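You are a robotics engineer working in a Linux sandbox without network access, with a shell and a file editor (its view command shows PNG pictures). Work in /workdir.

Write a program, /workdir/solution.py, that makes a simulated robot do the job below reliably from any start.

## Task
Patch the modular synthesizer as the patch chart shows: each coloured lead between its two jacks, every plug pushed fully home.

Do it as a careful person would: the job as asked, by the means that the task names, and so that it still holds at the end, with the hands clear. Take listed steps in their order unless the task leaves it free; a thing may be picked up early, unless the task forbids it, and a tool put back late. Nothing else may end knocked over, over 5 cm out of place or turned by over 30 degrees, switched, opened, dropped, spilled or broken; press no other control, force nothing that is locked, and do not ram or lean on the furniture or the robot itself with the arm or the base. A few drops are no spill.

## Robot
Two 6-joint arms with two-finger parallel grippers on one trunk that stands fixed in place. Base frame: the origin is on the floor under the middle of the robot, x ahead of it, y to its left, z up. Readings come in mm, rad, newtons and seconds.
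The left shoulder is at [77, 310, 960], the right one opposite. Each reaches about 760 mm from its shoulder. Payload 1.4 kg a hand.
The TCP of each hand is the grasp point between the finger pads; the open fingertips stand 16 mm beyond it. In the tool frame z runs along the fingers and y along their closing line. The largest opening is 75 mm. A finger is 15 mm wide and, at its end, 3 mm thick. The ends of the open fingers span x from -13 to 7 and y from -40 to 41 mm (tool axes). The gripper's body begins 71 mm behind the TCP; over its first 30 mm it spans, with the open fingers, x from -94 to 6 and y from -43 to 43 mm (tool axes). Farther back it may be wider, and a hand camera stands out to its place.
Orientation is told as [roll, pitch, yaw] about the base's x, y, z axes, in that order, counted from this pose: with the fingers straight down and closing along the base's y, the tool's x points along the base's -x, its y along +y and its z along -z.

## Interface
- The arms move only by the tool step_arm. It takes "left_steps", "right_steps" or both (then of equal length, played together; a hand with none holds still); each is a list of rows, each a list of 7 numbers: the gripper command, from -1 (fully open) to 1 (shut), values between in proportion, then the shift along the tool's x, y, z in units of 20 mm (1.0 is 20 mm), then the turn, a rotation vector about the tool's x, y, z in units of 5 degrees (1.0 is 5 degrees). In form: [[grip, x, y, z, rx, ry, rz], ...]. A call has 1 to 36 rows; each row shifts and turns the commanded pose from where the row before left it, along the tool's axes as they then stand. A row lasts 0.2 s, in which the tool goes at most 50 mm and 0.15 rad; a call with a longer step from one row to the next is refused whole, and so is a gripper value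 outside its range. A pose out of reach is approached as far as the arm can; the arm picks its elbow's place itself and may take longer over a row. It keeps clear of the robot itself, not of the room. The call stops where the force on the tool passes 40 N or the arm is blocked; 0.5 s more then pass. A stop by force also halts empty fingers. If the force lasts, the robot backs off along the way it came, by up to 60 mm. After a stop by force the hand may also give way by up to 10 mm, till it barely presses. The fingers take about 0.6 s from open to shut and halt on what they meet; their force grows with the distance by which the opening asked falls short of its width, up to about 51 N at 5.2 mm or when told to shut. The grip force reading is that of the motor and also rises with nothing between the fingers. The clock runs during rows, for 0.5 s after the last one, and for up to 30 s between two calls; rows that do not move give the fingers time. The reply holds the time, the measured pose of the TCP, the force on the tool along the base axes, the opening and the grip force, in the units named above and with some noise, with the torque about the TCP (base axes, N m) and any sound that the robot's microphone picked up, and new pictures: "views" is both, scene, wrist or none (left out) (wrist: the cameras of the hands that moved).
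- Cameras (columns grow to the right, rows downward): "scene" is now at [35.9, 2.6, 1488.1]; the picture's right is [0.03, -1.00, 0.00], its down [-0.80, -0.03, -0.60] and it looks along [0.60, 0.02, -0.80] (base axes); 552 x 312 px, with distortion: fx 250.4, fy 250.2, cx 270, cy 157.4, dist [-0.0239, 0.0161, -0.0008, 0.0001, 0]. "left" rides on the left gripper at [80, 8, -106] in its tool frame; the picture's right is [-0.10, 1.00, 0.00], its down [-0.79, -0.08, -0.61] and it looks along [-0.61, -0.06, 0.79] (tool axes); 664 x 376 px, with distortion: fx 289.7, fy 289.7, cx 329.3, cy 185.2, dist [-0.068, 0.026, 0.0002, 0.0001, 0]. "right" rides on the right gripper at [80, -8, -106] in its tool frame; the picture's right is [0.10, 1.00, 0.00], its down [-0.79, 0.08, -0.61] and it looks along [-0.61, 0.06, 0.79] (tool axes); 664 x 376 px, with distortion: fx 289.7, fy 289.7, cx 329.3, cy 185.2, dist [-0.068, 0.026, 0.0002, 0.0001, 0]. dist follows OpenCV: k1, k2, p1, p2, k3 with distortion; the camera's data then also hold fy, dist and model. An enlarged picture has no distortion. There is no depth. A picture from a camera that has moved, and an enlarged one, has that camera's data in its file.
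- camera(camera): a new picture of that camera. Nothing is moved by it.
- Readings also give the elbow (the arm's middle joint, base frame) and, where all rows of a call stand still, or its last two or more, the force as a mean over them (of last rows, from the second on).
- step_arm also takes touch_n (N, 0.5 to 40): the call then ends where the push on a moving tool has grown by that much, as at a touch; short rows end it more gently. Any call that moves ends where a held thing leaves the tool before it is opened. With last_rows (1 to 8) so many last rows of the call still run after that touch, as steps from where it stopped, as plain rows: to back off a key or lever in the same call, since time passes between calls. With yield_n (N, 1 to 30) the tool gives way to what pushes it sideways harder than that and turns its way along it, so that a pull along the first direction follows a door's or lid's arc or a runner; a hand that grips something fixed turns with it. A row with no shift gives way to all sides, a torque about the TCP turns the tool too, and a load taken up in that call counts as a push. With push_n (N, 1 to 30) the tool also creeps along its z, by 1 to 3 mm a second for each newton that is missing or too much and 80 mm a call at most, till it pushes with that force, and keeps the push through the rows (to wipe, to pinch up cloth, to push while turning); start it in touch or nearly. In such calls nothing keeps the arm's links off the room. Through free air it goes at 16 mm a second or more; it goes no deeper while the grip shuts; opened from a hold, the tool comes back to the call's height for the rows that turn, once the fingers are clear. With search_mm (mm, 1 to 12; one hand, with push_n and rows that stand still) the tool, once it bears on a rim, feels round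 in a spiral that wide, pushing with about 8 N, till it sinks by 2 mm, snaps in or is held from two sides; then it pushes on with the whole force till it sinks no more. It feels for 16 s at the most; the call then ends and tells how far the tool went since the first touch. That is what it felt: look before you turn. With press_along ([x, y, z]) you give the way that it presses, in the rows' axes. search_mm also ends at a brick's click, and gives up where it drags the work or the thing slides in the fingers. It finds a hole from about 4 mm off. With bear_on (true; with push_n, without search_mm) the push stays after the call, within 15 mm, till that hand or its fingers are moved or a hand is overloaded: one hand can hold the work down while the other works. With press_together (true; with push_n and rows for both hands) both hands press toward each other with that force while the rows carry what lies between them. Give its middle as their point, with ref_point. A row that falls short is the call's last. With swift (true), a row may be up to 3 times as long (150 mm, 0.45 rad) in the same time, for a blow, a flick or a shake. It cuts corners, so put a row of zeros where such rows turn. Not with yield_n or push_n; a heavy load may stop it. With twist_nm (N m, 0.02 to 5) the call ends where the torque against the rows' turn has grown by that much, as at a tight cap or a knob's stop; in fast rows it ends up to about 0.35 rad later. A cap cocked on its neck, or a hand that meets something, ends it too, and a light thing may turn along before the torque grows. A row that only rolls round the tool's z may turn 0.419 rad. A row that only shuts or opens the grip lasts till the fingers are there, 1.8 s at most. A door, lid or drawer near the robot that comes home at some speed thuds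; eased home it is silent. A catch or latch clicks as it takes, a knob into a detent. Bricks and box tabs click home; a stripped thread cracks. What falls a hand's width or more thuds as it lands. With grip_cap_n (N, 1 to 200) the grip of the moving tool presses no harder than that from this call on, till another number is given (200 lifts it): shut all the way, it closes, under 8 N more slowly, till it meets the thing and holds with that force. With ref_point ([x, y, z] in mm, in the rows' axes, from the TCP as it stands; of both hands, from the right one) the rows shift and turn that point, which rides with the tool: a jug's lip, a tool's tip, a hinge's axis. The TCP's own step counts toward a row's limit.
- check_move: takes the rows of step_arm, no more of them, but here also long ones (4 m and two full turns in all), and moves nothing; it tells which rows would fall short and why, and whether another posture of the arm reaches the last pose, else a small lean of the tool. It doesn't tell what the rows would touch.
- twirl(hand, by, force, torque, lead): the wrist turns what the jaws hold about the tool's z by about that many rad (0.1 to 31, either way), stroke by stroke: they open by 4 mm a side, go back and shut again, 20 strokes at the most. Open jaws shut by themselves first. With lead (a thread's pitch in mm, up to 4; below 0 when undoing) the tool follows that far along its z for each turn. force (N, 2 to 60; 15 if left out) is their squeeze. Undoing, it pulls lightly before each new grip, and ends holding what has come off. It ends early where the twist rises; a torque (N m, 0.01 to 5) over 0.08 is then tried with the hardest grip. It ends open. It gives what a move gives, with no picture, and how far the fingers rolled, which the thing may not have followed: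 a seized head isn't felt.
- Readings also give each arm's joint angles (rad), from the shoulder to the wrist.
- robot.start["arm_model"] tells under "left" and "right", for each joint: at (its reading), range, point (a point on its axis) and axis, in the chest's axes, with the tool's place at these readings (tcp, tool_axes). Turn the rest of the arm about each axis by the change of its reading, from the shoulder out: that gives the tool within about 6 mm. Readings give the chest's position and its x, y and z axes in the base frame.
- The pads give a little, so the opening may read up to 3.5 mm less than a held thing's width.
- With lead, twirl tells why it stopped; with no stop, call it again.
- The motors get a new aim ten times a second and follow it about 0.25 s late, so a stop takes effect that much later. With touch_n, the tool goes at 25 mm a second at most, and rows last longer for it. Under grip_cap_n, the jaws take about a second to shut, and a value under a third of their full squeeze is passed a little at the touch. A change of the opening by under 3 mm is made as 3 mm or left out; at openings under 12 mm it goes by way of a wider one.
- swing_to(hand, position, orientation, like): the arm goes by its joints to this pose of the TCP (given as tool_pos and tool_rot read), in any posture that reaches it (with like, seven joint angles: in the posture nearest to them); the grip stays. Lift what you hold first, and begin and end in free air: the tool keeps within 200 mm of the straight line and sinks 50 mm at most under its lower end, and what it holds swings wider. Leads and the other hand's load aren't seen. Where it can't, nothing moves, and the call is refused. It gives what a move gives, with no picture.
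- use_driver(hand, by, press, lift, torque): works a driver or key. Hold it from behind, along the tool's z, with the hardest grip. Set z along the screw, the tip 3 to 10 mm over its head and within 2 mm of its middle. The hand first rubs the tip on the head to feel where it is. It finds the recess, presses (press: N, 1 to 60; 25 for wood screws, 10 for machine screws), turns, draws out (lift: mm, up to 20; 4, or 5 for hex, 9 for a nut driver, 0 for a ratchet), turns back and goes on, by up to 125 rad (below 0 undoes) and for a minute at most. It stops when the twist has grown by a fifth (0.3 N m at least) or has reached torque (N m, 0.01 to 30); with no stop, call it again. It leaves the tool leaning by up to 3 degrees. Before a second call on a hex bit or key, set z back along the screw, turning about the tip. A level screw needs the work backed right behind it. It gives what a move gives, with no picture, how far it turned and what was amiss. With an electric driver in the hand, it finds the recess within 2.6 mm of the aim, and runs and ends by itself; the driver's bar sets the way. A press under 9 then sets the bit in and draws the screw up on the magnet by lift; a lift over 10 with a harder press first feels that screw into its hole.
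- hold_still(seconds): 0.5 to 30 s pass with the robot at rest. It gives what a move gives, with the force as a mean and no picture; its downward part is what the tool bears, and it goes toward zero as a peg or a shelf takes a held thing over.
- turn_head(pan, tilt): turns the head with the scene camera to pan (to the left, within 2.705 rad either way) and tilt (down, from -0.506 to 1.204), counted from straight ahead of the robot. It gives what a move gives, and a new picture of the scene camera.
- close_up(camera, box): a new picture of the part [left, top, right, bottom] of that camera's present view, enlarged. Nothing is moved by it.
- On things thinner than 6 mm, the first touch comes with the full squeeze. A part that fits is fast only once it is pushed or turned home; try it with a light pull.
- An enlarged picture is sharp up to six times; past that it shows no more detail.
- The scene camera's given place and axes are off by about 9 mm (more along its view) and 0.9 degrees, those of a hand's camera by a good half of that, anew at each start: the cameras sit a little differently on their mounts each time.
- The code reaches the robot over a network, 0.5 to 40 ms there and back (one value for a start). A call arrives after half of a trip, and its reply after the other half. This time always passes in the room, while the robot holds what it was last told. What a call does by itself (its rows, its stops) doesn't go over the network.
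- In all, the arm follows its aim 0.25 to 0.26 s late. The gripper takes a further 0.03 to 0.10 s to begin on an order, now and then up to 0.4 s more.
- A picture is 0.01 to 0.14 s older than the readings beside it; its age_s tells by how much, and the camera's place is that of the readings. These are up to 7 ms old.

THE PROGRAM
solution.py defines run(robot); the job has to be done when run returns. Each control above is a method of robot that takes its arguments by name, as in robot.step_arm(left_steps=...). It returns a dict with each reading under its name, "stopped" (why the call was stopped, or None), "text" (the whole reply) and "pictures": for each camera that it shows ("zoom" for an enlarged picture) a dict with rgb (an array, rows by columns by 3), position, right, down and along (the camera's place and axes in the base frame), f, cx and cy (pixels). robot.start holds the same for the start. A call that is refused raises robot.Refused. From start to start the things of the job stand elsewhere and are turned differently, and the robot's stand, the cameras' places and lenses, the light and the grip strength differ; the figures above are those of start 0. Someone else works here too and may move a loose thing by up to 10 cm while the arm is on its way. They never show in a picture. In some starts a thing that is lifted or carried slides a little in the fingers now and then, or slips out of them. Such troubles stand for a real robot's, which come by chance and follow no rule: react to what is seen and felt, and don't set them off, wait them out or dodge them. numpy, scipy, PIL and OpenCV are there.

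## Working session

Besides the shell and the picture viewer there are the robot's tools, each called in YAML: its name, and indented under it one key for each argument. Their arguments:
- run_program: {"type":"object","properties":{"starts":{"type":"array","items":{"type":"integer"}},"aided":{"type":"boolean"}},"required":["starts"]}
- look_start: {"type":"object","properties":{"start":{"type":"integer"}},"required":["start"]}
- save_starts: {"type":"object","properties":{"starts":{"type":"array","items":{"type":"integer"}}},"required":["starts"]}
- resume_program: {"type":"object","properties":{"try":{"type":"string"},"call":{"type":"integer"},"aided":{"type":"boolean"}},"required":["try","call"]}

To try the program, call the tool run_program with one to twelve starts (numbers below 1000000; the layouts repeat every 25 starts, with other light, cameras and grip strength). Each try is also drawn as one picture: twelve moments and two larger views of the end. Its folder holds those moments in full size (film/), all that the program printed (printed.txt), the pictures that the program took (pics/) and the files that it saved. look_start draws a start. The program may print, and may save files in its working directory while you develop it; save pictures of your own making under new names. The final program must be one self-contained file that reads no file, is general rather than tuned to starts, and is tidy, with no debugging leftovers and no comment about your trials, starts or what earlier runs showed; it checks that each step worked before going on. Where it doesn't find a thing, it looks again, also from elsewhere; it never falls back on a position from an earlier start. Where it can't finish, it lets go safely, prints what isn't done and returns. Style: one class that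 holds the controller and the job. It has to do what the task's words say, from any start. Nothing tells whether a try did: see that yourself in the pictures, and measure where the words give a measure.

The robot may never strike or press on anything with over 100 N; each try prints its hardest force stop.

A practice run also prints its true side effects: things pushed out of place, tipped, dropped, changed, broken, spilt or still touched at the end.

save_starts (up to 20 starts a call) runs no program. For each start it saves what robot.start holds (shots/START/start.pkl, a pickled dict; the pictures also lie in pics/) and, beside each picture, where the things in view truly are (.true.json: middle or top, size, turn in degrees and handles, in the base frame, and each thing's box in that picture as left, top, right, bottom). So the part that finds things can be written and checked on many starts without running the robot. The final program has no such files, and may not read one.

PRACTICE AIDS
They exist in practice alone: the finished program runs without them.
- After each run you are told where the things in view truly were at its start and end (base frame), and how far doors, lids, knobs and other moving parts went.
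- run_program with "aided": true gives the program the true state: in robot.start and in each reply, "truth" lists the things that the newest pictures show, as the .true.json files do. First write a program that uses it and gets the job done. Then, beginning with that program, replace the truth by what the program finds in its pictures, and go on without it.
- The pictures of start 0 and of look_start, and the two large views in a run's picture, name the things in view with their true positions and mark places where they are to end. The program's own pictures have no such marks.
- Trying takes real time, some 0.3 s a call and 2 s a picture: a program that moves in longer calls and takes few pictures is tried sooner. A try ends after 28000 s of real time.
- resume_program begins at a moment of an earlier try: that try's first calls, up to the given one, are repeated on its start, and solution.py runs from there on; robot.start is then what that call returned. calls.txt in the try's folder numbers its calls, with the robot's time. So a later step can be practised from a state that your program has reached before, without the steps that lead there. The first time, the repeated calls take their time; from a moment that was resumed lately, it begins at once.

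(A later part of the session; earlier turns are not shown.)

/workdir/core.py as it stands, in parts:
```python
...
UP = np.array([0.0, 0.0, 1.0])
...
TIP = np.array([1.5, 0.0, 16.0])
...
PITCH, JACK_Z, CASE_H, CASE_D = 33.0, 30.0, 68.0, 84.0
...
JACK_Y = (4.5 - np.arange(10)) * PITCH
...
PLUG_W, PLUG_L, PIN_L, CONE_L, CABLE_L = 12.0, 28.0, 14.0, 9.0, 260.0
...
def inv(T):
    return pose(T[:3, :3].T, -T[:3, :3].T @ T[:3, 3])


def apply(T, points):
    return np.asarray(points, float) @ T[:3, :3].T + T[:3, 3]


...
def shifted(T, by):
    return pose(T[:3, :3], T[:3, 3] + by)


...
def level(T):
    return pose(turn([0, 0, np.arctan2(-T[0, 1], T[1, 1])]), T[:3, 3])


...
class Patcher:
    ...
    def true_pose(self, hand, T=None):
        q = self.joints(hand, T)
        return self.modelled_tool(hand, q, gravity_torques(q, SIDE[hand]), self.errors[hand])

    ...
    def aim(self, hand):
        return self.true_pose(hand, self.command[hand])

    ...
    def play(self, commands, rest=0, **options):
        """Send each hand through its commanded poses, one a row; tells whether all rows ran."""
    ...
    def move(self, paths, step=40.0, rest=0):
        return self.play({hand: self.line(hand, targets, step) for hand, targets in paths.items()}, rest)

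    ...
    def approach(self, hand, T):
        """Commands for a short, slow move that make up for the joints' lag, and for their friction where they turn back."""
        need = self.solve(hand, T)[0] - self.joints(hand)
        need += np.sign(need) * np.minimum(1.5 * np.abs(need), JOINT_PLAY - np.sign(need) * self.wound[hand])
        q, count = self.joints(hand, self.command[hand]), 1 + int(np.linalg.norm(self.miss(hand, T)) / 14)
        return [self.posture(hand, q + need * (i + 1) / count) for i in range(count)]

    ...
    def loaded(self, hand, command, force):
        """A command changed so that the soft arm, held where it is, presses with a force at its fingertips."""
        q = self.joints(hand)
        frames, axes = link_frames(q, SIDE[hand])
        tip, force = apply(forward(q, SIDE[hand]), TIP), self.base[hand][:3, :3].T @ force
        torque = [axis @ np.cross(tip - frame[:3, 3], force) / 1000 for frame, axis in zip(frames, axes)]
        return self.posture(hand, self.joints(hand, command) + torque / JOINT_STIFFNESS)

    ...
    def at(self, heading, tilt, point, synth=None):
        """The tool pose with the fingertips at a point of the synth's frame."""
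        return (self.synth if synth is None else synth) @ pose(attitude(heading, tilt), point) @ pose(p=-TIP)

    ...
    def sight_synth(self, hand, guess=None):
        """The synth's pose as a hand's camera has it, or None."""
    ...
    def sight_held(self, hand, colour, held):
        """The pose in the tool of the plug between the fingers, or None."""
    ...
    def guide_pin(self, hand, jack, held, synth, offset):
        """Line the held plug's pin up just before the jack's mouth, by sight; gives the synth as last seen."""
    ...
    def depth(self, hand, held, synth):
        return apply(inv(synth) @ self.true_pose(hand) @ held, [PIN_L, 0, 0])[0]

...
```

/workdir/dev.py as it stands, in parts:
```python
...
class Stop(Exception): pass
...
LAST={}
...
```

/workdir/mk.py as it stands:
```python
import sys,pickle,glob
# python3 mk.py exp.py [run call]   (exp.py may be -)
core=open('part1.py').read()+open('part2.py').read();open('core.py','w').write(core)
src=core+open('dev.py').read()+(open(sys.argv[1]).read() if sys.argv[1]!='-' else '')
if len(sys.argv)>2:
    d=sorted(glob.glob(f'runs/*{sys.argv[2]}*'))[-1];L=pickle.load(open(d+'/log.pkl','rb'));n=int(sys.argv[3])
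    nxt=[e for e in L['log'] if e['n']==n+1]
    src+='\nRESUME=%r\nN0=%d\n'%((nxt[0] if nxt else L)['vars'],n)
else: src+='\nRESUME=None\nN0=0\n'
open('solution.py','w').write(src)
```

View /tmp/m.png

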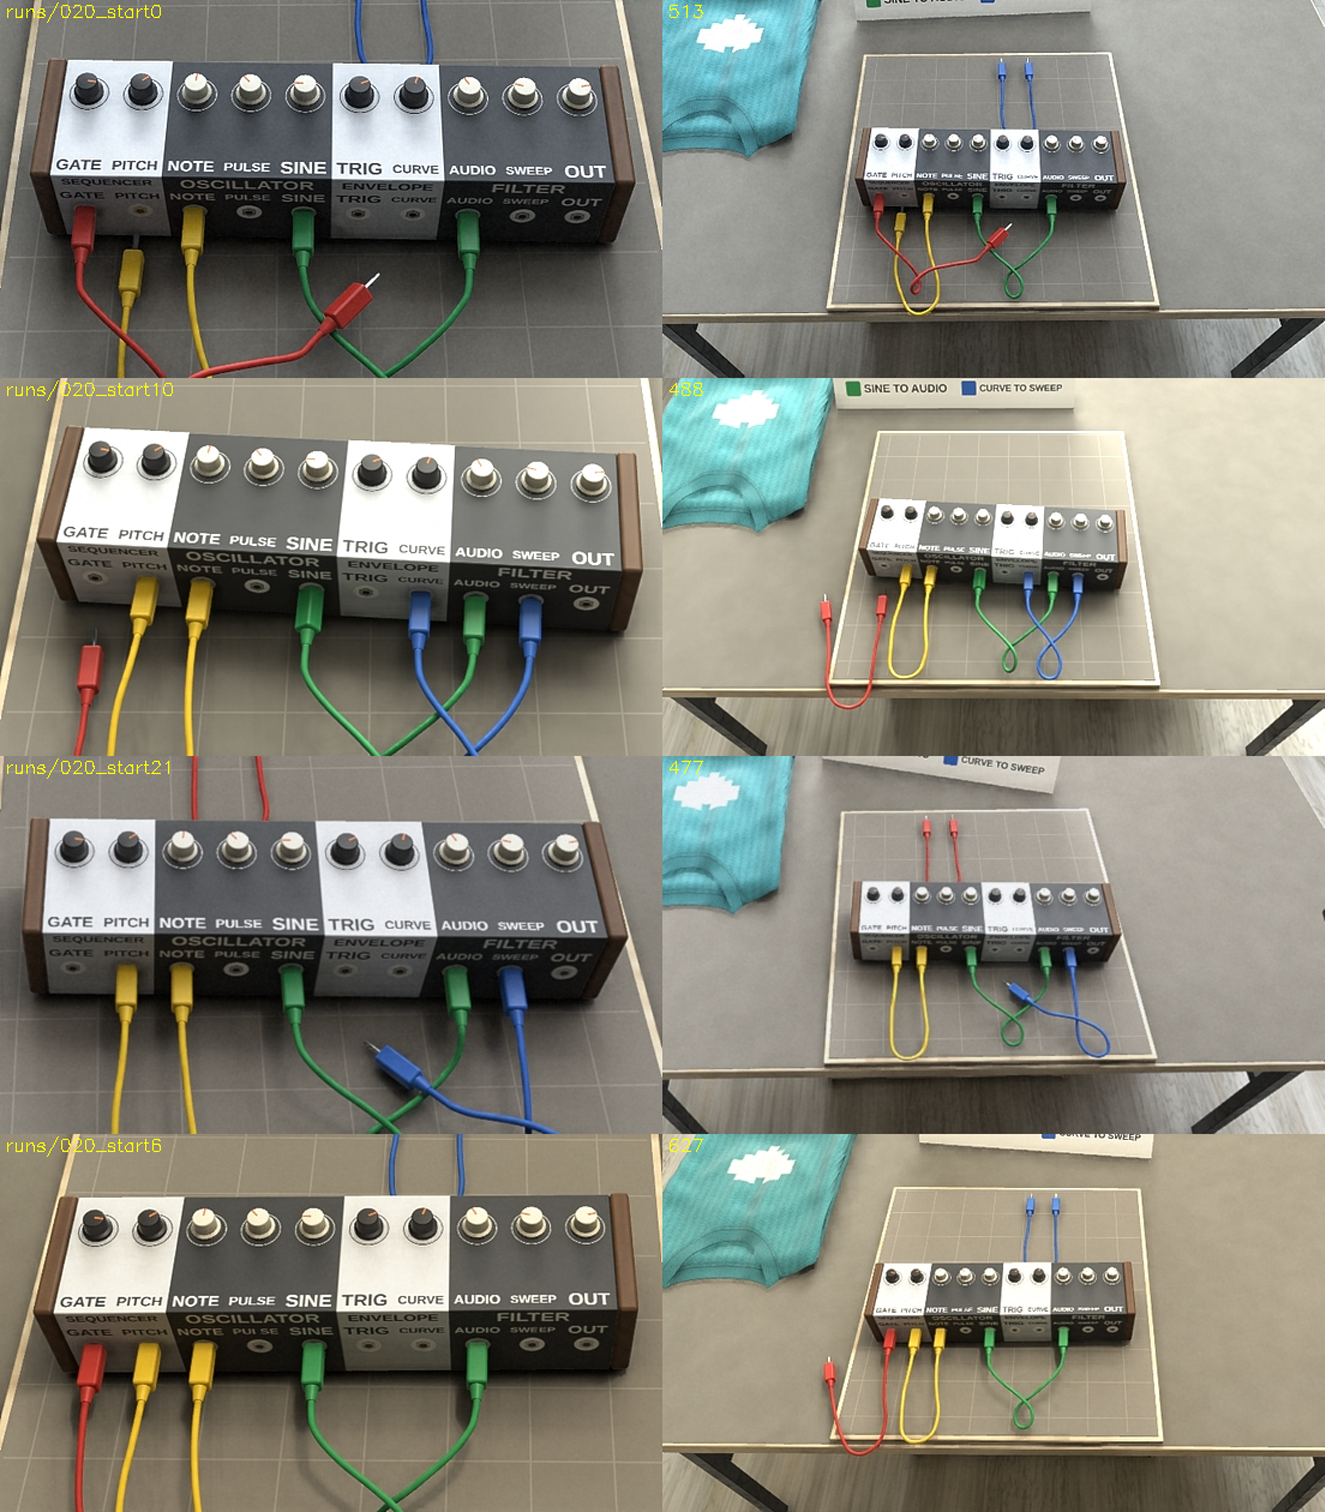

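```bash
cd /workdir && cat > /tmp/i.py <<'E'
import sys,re,glob
for d in sorted(glob.glob('/workdir/runs/'+sys.argv[1]+'*')):
    print('==',d);L=open(d+'/printed.txt').read().split('\n');on=False;last=held=None
    def out(res):
        if last: print(res,held,'|',last)
    for l in L:
        m=re.match(r'\[(\d+) t(\d+)\] +(.*)',l)
        if not m: continue
        n,t,x=m.groups();x=re.sub(r' +',' ',x).replace('[ ','[')
        if x.startswith('START_PLUG'): on=True;last=None;print(' ',x)
        elif on and x.startswith('held'): out('miss ');held=x[10:];last=None
        elif on and x.startswith('synth by'):
            last=n+' '+re.sub(r'\] \[.*?\] hd','] hd',x[x.find('pin'):x.find(' err')]) if 'pin' in x else None
        elif on and x.startswith('->'): out(x[3:8].ljust(5));on=False
E
python3 /tmp/i.py 020
```

```text
== /workdir/runs/020_start0
  START_PLUG yellow left 2
9.357 [15.9 0. 0.9] rot [0.2 -4.2 -0.6] | 53 pin [-4.4 83.3 29.9] hd0 pitch-0.0 TRUE [-30. 83. 29.] hd1 tilt92
  START_PLUG yellow left 1
miss  [15.5 0.3 0.9] rot [0.2 7.5 0.5] | 83 pin [-0.7 114.9 29.8] hd-0 pitch-0.5 TRUE [-27. 115. 29.] hd0 tilt91
15.90 [14.9 0.3 1. ] rot [0.2 8.1 0.4] | 98 pin [-3.9 117.2 29. ] hd-0 pitch0.3 TRUE [-30. 117. 29.] hd0 tilt90
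  START_PLUG green right 7
7.913 [14. 0.2 2.5] rot [-0.2 -4.2 -0.7] | 233 pin [-2.4 -82.2 30.1] hd-0 pitch0.4 TRUE [-28. -82. 30.] hd0 tilt91
  START_PLUG green right 4
miss  [12.3 0.1 0.8] rot [-0. 7.5 -1.1] | 267 pin [-2.7 18.1 30.7] hd-0 pitch-0.1 TRUE [-28. 18. 30.] hd0 tilt91
8.461 [12.2 -0. 0.8] rot [-0.2 7.6 -1.4] | 278 pin [-2.2 17.2 30.5] hd-0 pitch-1.2 TRUE [-28. 17. 30.] hd1 tilt92
  START_PLUG red left 0
miss  [14.4 0.2 3.9] rot [-0. -4.7 0. ] | 315 pin [-2.8 148.8 30.1] hd0 pitch-0.3 TRUE [-28. 149. 29.] hd0 tilt92
7.238 [14.2 0.3 4. ] rot [-0.3 -4.2 0.2] | 324 pin [-2.1 148.4 30.7] hd2 pitch0.7 TRUE [-26.6 147.8 30. ] hd1 tilt91
  START_PLUG red left 5
  START_PLUG red left 5
miss  [7.3 -0.1 4.6] rot [-0.4 2.6 -0.3] | 420 pin [-2.9 -16.6 30.1] hd-0 pitch0.1 TRUE [-30.4 -17.5 27. ] hd-1 tilt78
miss  [5.9 -0.2 5.9] rot [-0.5 1.1 -0.8] | 431 pin [-2.9 -16.8 29.3] hd-0 pitch-1.3 TRUE [-29.4 -17.5 25. ] hd-1 tilt78
miss  [5.7 -0.3 6. ] rot [-0.5 1.3 -1. ] | 440 pin [-3.8 -17.1 30.6] hd0 pitch-1.3 TRUE [-29.4 -17.5 26. ] hd0 tilt78
miss  [5.5 -0.4 8.3] rot [-0.5 -4. -1.2] | 455 pin [-3.9 -15.3 25.8] hd0 pitch-1.5 TRUE [-29.5 -16.5 20. ] hd0 tilt73
miss  [5.5 -0.3 8. ] rot [-0.5 -3.6 -1.2] | 466 pin [-3.1 -16.3 29.5] hd0 pitch-1.2 TRUE [-29.4 -17.5 24. ] hd0 tilt73
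miss  [5.6 -0.3 7.7] rot [-0.5 -2.9 -1.1] | 481 pin [-0.9 -19.3 31.5] hd-0 pitch-1.2 TRUE [-27.3 -20.4 26. ] hd0 tilt74
miss  [5.7 -0.3 7.4] rot [-0.6 -2.3 -1. ] | 492 pin [-0.9 -16.8 32.9] hd-0 pitch-1.4 TRUE [-27.4 -17.4 27. ] hd0 tilt75
None  [5.6 -0.3 7.4] rot [-0.6 -2.2 -1.1] | 505 pin [-1.7 -15.8 27.6] hd-0 pitch-1.1 TRUE [-27.5 -16.4 22. ] hd0 tilt75
== /workdir/runs/020_start10
  START_PLUG green right 7
7.636 [15.5 0.6 3.1] rot [0. -3.2 0.8] | 47 pin [-3.4 -83.2 29.7] hd0 pitch0.4 TRUE [-29. -84. 29.] hd-1 tilt91
  START_PLUG green right 4
miss  [15.7 0.7 1. ] rot [-0.4 7.1 0.3] | 79 pin [-2.5 16. 30.6] hd-0 pitch0.4 TRUE [-30. 16. 31.] hd-1 tilt89
miss  [14.5 0.7 1.4] rot [-0.4 7.8 0.8] | 90 pin [-2.8 16. 29.7] hd0 pitch1.0 TRUE [-29. 15. 30.] hd0 tilt89
miss  [13.8 0.7 1.7] rot [-0.4 8.1 1. ] | 105 pin [-2.5 16.6 32. ] hd-0 pitch0.4 TRUE [-29. 16. 32.] hd-1 tilt90
miss  [13.6 0.7 1.8] rot [-0.2 8.2 1. ] | 120 pin [-1.9 16.4 31.4] hd-0 pitch0.5 TRUE [-28. 16. 31.] hd-1 tilt90
miss  [13.5 0.7 1.8] rot [-0.2 8.3 1.1] | 133 pin [-2. 18.3 30.2] hd-0 pitch0.5 TRUE [-28. 18. 30.] hd-1 tilt90
7.456 [13.5 0.7 1.8] rot [-0.2 8.4 1.1] | 142 pin [-2.4 15.8 29.2] hd-1 pitch0.3 TRUE [-28. 16. 29.] hd-2 tilt91
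  START_PLUG yellow left 2
7.915 [14.7 0. 3.8] rot [0.1 -2.4 0.6] | 181 pin [-2.2 82.6 29.4] hd-0 pitch0.5 TRUE [-27. 82. 28.] hd0 tilt92
  START_PLUG yellow left 1
miss  [14.8 -0.2 1.6] rot [0.2 1.4 0.2] | 238 pin [-2. 114.5 30. ] hd0 pitch0.7 TRUE [-26. 114. 29.] hd0 tilt91
miss  [15. -0.1 1.5] rot [0.3 1.2 0.5] | 245 pin [-3.7 115.1 29.4] hd1 pitch1.1 TRUE [-28. 114. 29.] hd0 tilt90
  START_PLUG yellow left 1
10.09 [17.4 0. 2.3] rot [0.6 1.1 0.5] | 263 pin [-3.8 115.1 30. ] hd1 pitch0.6 TRUE [-28. 114. 29.] hd0 tilt90
  START_PLUG blue right 8
10.05 [15.1 0.7 2.6] rot [-0.1 -2.2 0.9] | 305 pin [-2.5 -115.7 30.9] hd0 pitch0.3 TRUE [-27. -116.2 31. ] hd-2 tilt91
  START_PLUG blue right 6
miss  [17. 0.7 1.6] rot [-0.1 0.5 0.9] | 360 pin [-3. -49.7 30.8] hd0 pitch0.4 TRUE [-29. -50. 31.] hd-1 tilt90
miss  [17.1 0.8 1.6] rot [-0.3 0.3 1.1] | 369 pin [-3.4 -50.3 29.8] hd1 pitch0.6 TRUE [-29. -51. 30.] hd-1 tilt90
miss  [16.7 0.8 1.8] rot [-0.2 0.8 1.3] | 382 pin [-5.3 -49.3 30. ] hd-0 pitch-0.1 TRUE [-31. -50. 29.] hd-2 tilt91
miss  [16.5 0.8 1.8] rot [-0.2 0.9 1.2] | 397 pin [-4.7 -50.9 28.8] hd-0 pitch-0.1 TRUE [-30. -51. 28.] hd-2 tilt91
8.931 [16.4 0.8 1.9] rot [-0.1 1. 1.3] | 406 pin [-4.6 -48.3 29.2] hd0 pitch-0.6 TRUE [-31. -48. 28.] hd-1 tilt92
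  START_PLUG red left 0
miss  [13.8 -0.1 2.6] rot [0.2 -0.3 0.4] | 443 pin [-4.2 149. 29.5] hd0 pitch-0.0 TRUE [-27. 149. 28.] hd-1 tilt91
  START_PLUG red left 0
miss  [14.4 -0.1 2. ] rot [0.1 1.3 0.4] | 463 pin [-4.3 148.8 30.6] hd1 pitch1.2 TRUE [-27.2 146.7 29. ] hd-2 tilt90
  START_PLUG red left 0
== /workdir/runs/020_start21
  START_PLUG green right 7
14.13 [15.7 -0.6 3.9] rot [0.3 -4.2 -0. ] | 45 pin [-3.3 -82.5 29.6] hd-0 pitch-0.1 TRUE [-30. -83. 29.] hd0 tilt91
  START_PLUG green right 7
6.089 [17. -0.5 1.6] rot [0.1 0.8 0.3] | 68 pin [-4.2 -82. 29.6] hd0 pitch1.0 TRUE [-30. -82. 29.] hd0 tilt90
  START_PLUG green right 4
miss  [16.2 -0.5 1.1] rot [-0.4 6.8 -0.1] | 96 pin [-2.5 16.4 30.3] hd0 pitch-0.1 TRUE [-29. 16. 30.] hd0 tilt90
11.12 [15.5 -0.6 1.3] rot [-0.4 7.3 -0. ] | 105 pin [-3.9 16.7 29.6] hd0 pitch0.7 TRUE [-31. 16. 30.] hd0 tilt90
  START_PLUG yellow right 2
6.945 [16.6 -0.5 2.9] rot [0.3 -2.7 0.1] | 145 pin [-3.1 82.8 29.4] hd0 pitch-0.2 TRUE [-29. 82. 29.] hd0 tilt91
  START_PLUG yellow right 1
9.253 [11.8 -0.6 1.3] rot [-0.4 5.3 -0.3] | 172 pin [-3. 115.7 29.7] hd-1 pitch-0.8 TRUE [-31. 115. 30.] hd0 tilt90
  START_PLUG blue right 8
miss  [15.2 -0.5 2.7] rot [0.1 -1.6 0. ] | 213 pin [-4. -116.1 29.6] hd0 pitch-1.5 TRUE [-29. -116.9 28. ] hd-3 tilt92
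miss  [15.1 -0.6 2.7] rot [0.2 -1.3 0.1] | 222 pin [-4.2 -115.8 29.2] hd-0 pitch-0.9 TRUE [-29. -116.9 28. ] hd-3 tilt92
miss  [14.9 -0.5 2.7] rot [0.1 -1.2 0.2] | 227 pin [-4.2 -115.3 30.7] hd-1 pitch-1.2 TRUE [-29. -115.5 30. ] hd-3 tilt92
miss  [14.9 -0.5 2.8] rot [0.2 -1.3 0.2] | 232 pin [-4.8 -115.8 29.4] hd-0 pitch-0.3 TRUE [-30. -116.6 29. ] hd-3 tilt91
miss  [14.9 -0.5 2.8] rot [0.2 -1.2 0.2] | 243 pin [-3.3 -114.4 29.3] hd-0 pitch0.1 TRUE [-29. -115.5 29. ] hd-2 tilt91
miss  [14.9 -0.6 2.7] rot [0. -1.2 0.1] | 248 pin [-3.5 -115.9 29.9] hd-1 pitch0.0 TRUE [-29. -116.5 29. ] hd-3 tilt91
miss  [14.9 -0.5 2.8] rot [0.1 -1.2 0.3] | 263 pin [-4.4 -115.9 30.3] hd-1 pitch0.2 TRUE [-30. -116.6 30. ] hd-3 tilt91
None  [15. -0.5 2.7] rot [0.2 -1.1 0.2] | 274 pin [-2.4 -114.8 28.3] hd0 pitch-0.1 TRUE [-28. -115.5 28. ] hd-2 tilt91
  START_PLUG blue right 8
miss  [15.2 -0.5 1.7] rot [0.1 0.6 0.1] | 292 pin [-3.3 -114.8 29.8] hd0 pitch0.7 TRUE [-29. -115.5 30. ] hd-2 tilt90
miss  [15. -0.5 1.7] rot [0.1 0.8 0.2] | 301 pin [-3.8 -115.3 29.4] hd0 pitch0.9 TRUE [-29. -116.5 29. ] hd-2 tilt90
miss  [14.9 -0.5 1.8] rot [0.1 0.8 0.2] | 316 pin [-0.8 -114.7 32.8] hd-0 pitch-1.0 TRUE [-26. -115.4 32. ] hd-2 tilt92
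miss  [14.7 -0.5 1.8] rot [0. 1. 0.3] | 331 pin [-3.4 -116. 30. ] hd-0 pitch0.1 TRUE [-29. -116.5 29. ] hd-2 tilt91
6.842 [14.7 -0.5 1.9] rot [0. 1. 0.3] | 338 pin [-2.1 -114.5 29.6] hd-0 pitch0.1 TRUE [-27. -115.5 29. ] hd-2 tilt91
  START_PLUG blue right 6
  START_PLUG blue right 6
miss  [19.8 -0.6 7.4] rot [-0. 1.6 -1.4] | 458 pin [-4.1 -48.8 30. ] hd0 pitch0.2 TRUE [-34.2 -48.3 27. ] hd0 tilt73
== /workdir/runs/020_start6
  START_PLUG yellow left 2
7.466 [15.1 0.1 1.6] rot [0.2 0.3 0.6] | 46 pin [-2.6 82.7 30.4] hd1 pitch-0.2 TRUE [-27. 82. 30.] hd0 tilt92
  START_PLUG yellow left 1
miss  [15.4 -0.1 4.1] rot [0.3 4.2 0.5] | 85 pin [-3.1 115.2 29.3] hd-0 pitch0.4 TRUE [-29. 115. 29.] hd0 tilt90
miss  [14.7 0.1 4.4] rot [0.4 4.6 0.9] | 100 pin [-0.8 115.6 33.9] hd0 pitch0.7 TRUE [-26. 115. 33.] hd0 tilt90
miss  [14.7 0.2 4.4] rot [0.6 4.5 0.9] | 115 pin [-1.6 113.8 32.5] hd0 pitch0.3 TRUE [-26. 113. 32.] hd0 tilt91
miss  [14.7 0.2 4.4] rot [0.6 4.7 1. ] | 128 pin [-3.7 115.4 30. ] hd0 pitch0.2 TRUE [-28. 115. 29.] hd-1 tilt91
miss  [14.6 0.3 4.4] rot [0.5 4.7 1.1] | 143 pin [-2.1 115.4 30.2] hd0 pitch-0.3 TRUE [-27. 115. 29.] hd-1 tilt91
miss  [14.6 0.3 4.5] rot [0.3 4.8 1.1] | 156 pin [-4.2 114.5 29.9] hd0 pitch0.2 TRUE [-29. 114. 29.] hd-1 tilt91
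miss  [14.6 0.2 4.5] rot [0.6 4.7 1. ] | 169 pin [-2.6 115.6 31.1] hd1 pitch-0.1 TRUE [-27. 115. 30.] hd0 tilt91
8.926 [14.6 0.2 4.5] rot [0.6 4.6 1. ] | 184 pin [-2. 115.6 29.9] hd-0 pitch-0.2 TRUE [-26. 115. 29.] hd-1 tilt91
  START_PLUG green right 7
miss  [12.7 1.1 3.9] rot [-0.4 -3.3 0.7] | 224 pin [-2.9 -81.9 30.1] hd-0 pitch-0.3 TRUE [-30. -81. 30.] hd-1 tilt91
10.32 [12. 1.3 4.1] rot [-0.8 -2.6 1.2] | 235 pin [-0.2 -82.9 29.3] hd0 pitch0.6 TRUE [-27. -83. 29.] hd-1 tilt91
  START_PLUG green right 7
miss  [14.7 1.2 1.5] rot [-0.1 1.3 0.8] | 262 pin [-1.5 -82. 29.3] hd1 pitch1.3 TRUE [-28. -82. 30.] hd0 tilt90
miss  [14.5 1.4 1.5] rot [-0.7 1.3 1.5] | 277 pin [-2.2 -80.9 31.5] hd-0 pitch-0.4 TRUE [-29. -81. 31.] hd-2 tilt92
miss  [14.3 1.7 1.6] rot [-1.4 1.1 2.1] | 288 pin [-4.4 -82.9 30.4] hd-0 pitch-0.2 TRUE [-31. -83. 30.] hd-2 tilt91
miss  [14. 1.6 1.6] rot [-1.2 1.6 2.1] | 291 pin [-0. -82.2 28.8] hd-0 pitch0.2 TRUE [-26. -82. 28.] hd-3 tilt91
miss  [14. 1.6 1.8] rot [-1.2 1.3 2.2] | 300 pin [-4. -81.9 29.4] hd-0 pitch0.1 TRUE [-30. -82. 29.] hd-3 tilt91
miss  [13.9 1.6 1.8] rot [-1.3 1.4 2.1] | 311 pin [-0.4 -83.1 30.7] hd0 pitch-0.6 TRUE [-26. -83. 30.] hd-2 tilt92
miss  [13.7 1.6 1.8] rot [-1.2 1.5 2.1] | 326 pin [-3.2 -83.3 31.9] hd-0 pitch0.9 TRUE [-29. -83. 32.] hd-2 tilt91
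None  [13.5 1.6 1.9] rot [-1.3 2.1 2.3] | 341 pin [-3. -82.7 29. ] hd-0 pitch-0.5 TRUE [-28. -83. 28.] hd-3 tilt92
  START_PLUG green right 7
miss  [14. 1.3 2.9] rot [-0.5 -1. 1. ] | 359 pin [-1.5 -82.3 29.7] hd-0 pitch0.2 TRUE [-29. -82. 30.] hd-1 tilt91
miss  [13.3 1.5 3. ] rot [-1. -0.8 1.7] | 374 pin [-4.2 -83.8 30. ] hd0 pitch0.5 TRUE [-31. -84. 30.] hd-2 tilt90
miss  [12.9 1.5 3.1] rot [-0.9 -0.4 1.7] | 389 pin [-3.3 -81.8 30. ] hd-0 pitch0.9 TRUE [-29. -82. 30.] hd-2 tilt90
miss  [12.5 1.5 3.2] rot [-1. 0.3 1.8] | 402 pin [-2.6 -83.1 29.4] hd-0 pitch1.6 TRUE [-28. -83. 30.] hd-2 tilt90
miss  [12.3 1.5 3.3] rot [-0.8 0.1 1.9] | 415 pin [-1.1 -82.4 29.7] hd-0 pitch1.2 TRUE [-27. -82. 30.] hd-2 tilt91
miss  [12.2 1.5 3.4] rot [-0.9 0.1 1.8] | 430 pin [-3.2 -84.3 28.7] hd-1 pitch1.5 TRUE [-28. -84. 29.] hd-3 tilt90
miss  [12.3 1.5 3.4] rot [-1. -0.1 1.9] | 445 pin [-2.3 -82.1 33.8] hd-0 pitch-0.6 TRUE [-28. -82. 33.] hd-2 tilt92
None  [12.4 1.5 3.4] rot [-1.1 -0.2 1.9] | 452 pin [-2.9 -81.9 27.7] hd0 pitch-0.2 TRUE [-28. -82. 27.] hd-2 tilt92
  START_PLUG green right 7
5.197 [14.6 1.3 3.2] rot [-0.5 -1.1 1.2] | 472 pin [-2.8 -83.3 30.1] hd-0 pitch0.3 TRUE [-29. -83. 30.] hd-1 tilt91
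  START_PLUG green left 4
miss  [14.5 0. 1.9] rot [-0. 7.5 0.5] | 507 pin [-1.3 16.1 31.4] hd0 pitch0.3 TRUE [-26.5 16.4 31. ] hd1 tilt90
10.17 [13.9 0.3 2.1] rot [0.2 7.9 1.1] | 522 pin [-1.7 16. 31. ] hd-0 pitch-0.9 TRUE [-26.5 16.4 30. ] hd0 tilt92
  START_PLUG red left 0
miss  [15.6 0.1 2. ] rot [0.4 2.2 0.6] | 579 pin [-2.9 148.9 30.1] hd1 pitch1.7 TRUE [-29.4 147.3 30. ] hd2 tilt90
miss  [15.6 0.2 2. ] rot [0.4 1.7 0.9] | 588 pin [-5.1 148.9 30.1] hd2 pitch1.0 TRUE [-30.4 148.3 30. ] hd2 tilt90
miss  [15.4 0.3 2.1] rot [0.6 1.8 1.1] | 601 pin [-2.1 148.2 31.8] hd0 pitch0.2 TRUE [-27.4 148.2 31. ] hd0 tilt91
7.917 [15.3 0.3 2.1] rot [0.4 1.8 1.1] | 610 pin [-3.4 148.4 29.7] hd0 pitch0.5 TRUE [-28.4 148.3 29. ] hd0 tilt91
```

```bash
cd /workdir && cat > e2.py <<'E'
def start_plug(self, colour, hand, jack):
    LAST['in']='start_plug'
    x, y, _ = apply(inv(self.synth) @ self.true_pose(hand), TIP)
    front = (-PIN_L - 17 - 16, JACK_Y[jack])
    here = self.aim(hand)
    path = [shifted(here, (self.synth[2, 3] + 55 - apply(here, TIP)[2]) * UP),
            self.at(0, 30, (*front, 58)), self.at(0, 30, (*front, JACK_Z - 2))]
    self.move({hand: path}, 24, rest=1)
    held, synth = self.HOLD, self.synth
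    def look(tag):
        print('  ##',tag,'reading pin',apply(inv(synth)@self.true_pose(hand)@held,[PIN_L,0,0]).round(1),self.state[hand+'_ft_force'],end=' ');self.sight_synth(hand,synth)
    for k,offset in enumerate([(0,0)]*4+[(1.5,0),(0,-1.5),(0,1.5)]):
        held = self.sight_held(hand, colour, held)
        synth = self.guide_pin(hand, jack, held, synth, offset)
        way = level(synth)[:3, 0]
        touch = self.approach(hand, shifted(self.true_pose(hand), (1 - self.depth(hand, held, synth)) * way))
        self.play({hand:touch});look('touch')
        for fs in ((2,4),(6.5,9,9),(11,11),(6,2,0)):
            self.play({hand:[self.loaded(hand, touch[-1], f * way) for f in fs]});look('F%s'%fs[-1])
        self.play({hand:[shifted(touch[-1], -8 * way)]},rest=1);look('back')
        for pull in (4,7,10,14):
            if self.depth(hand,held,synth)<-1: break
            c=self.command[hand];base=shifted(touch[-1], -8 * way)
            self.play({hand:[self.loaded(hand,base,-f*way) for f in (pull/2,pull,pull,pull/2)]+[base]},rest=1);look('pull%d'%pull)
        if self.state['time']>135: break
    raise Stop()
Patcher.start_plug=start_plug
E
python3 mk.py e2.py
```

```text
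(no output)
```

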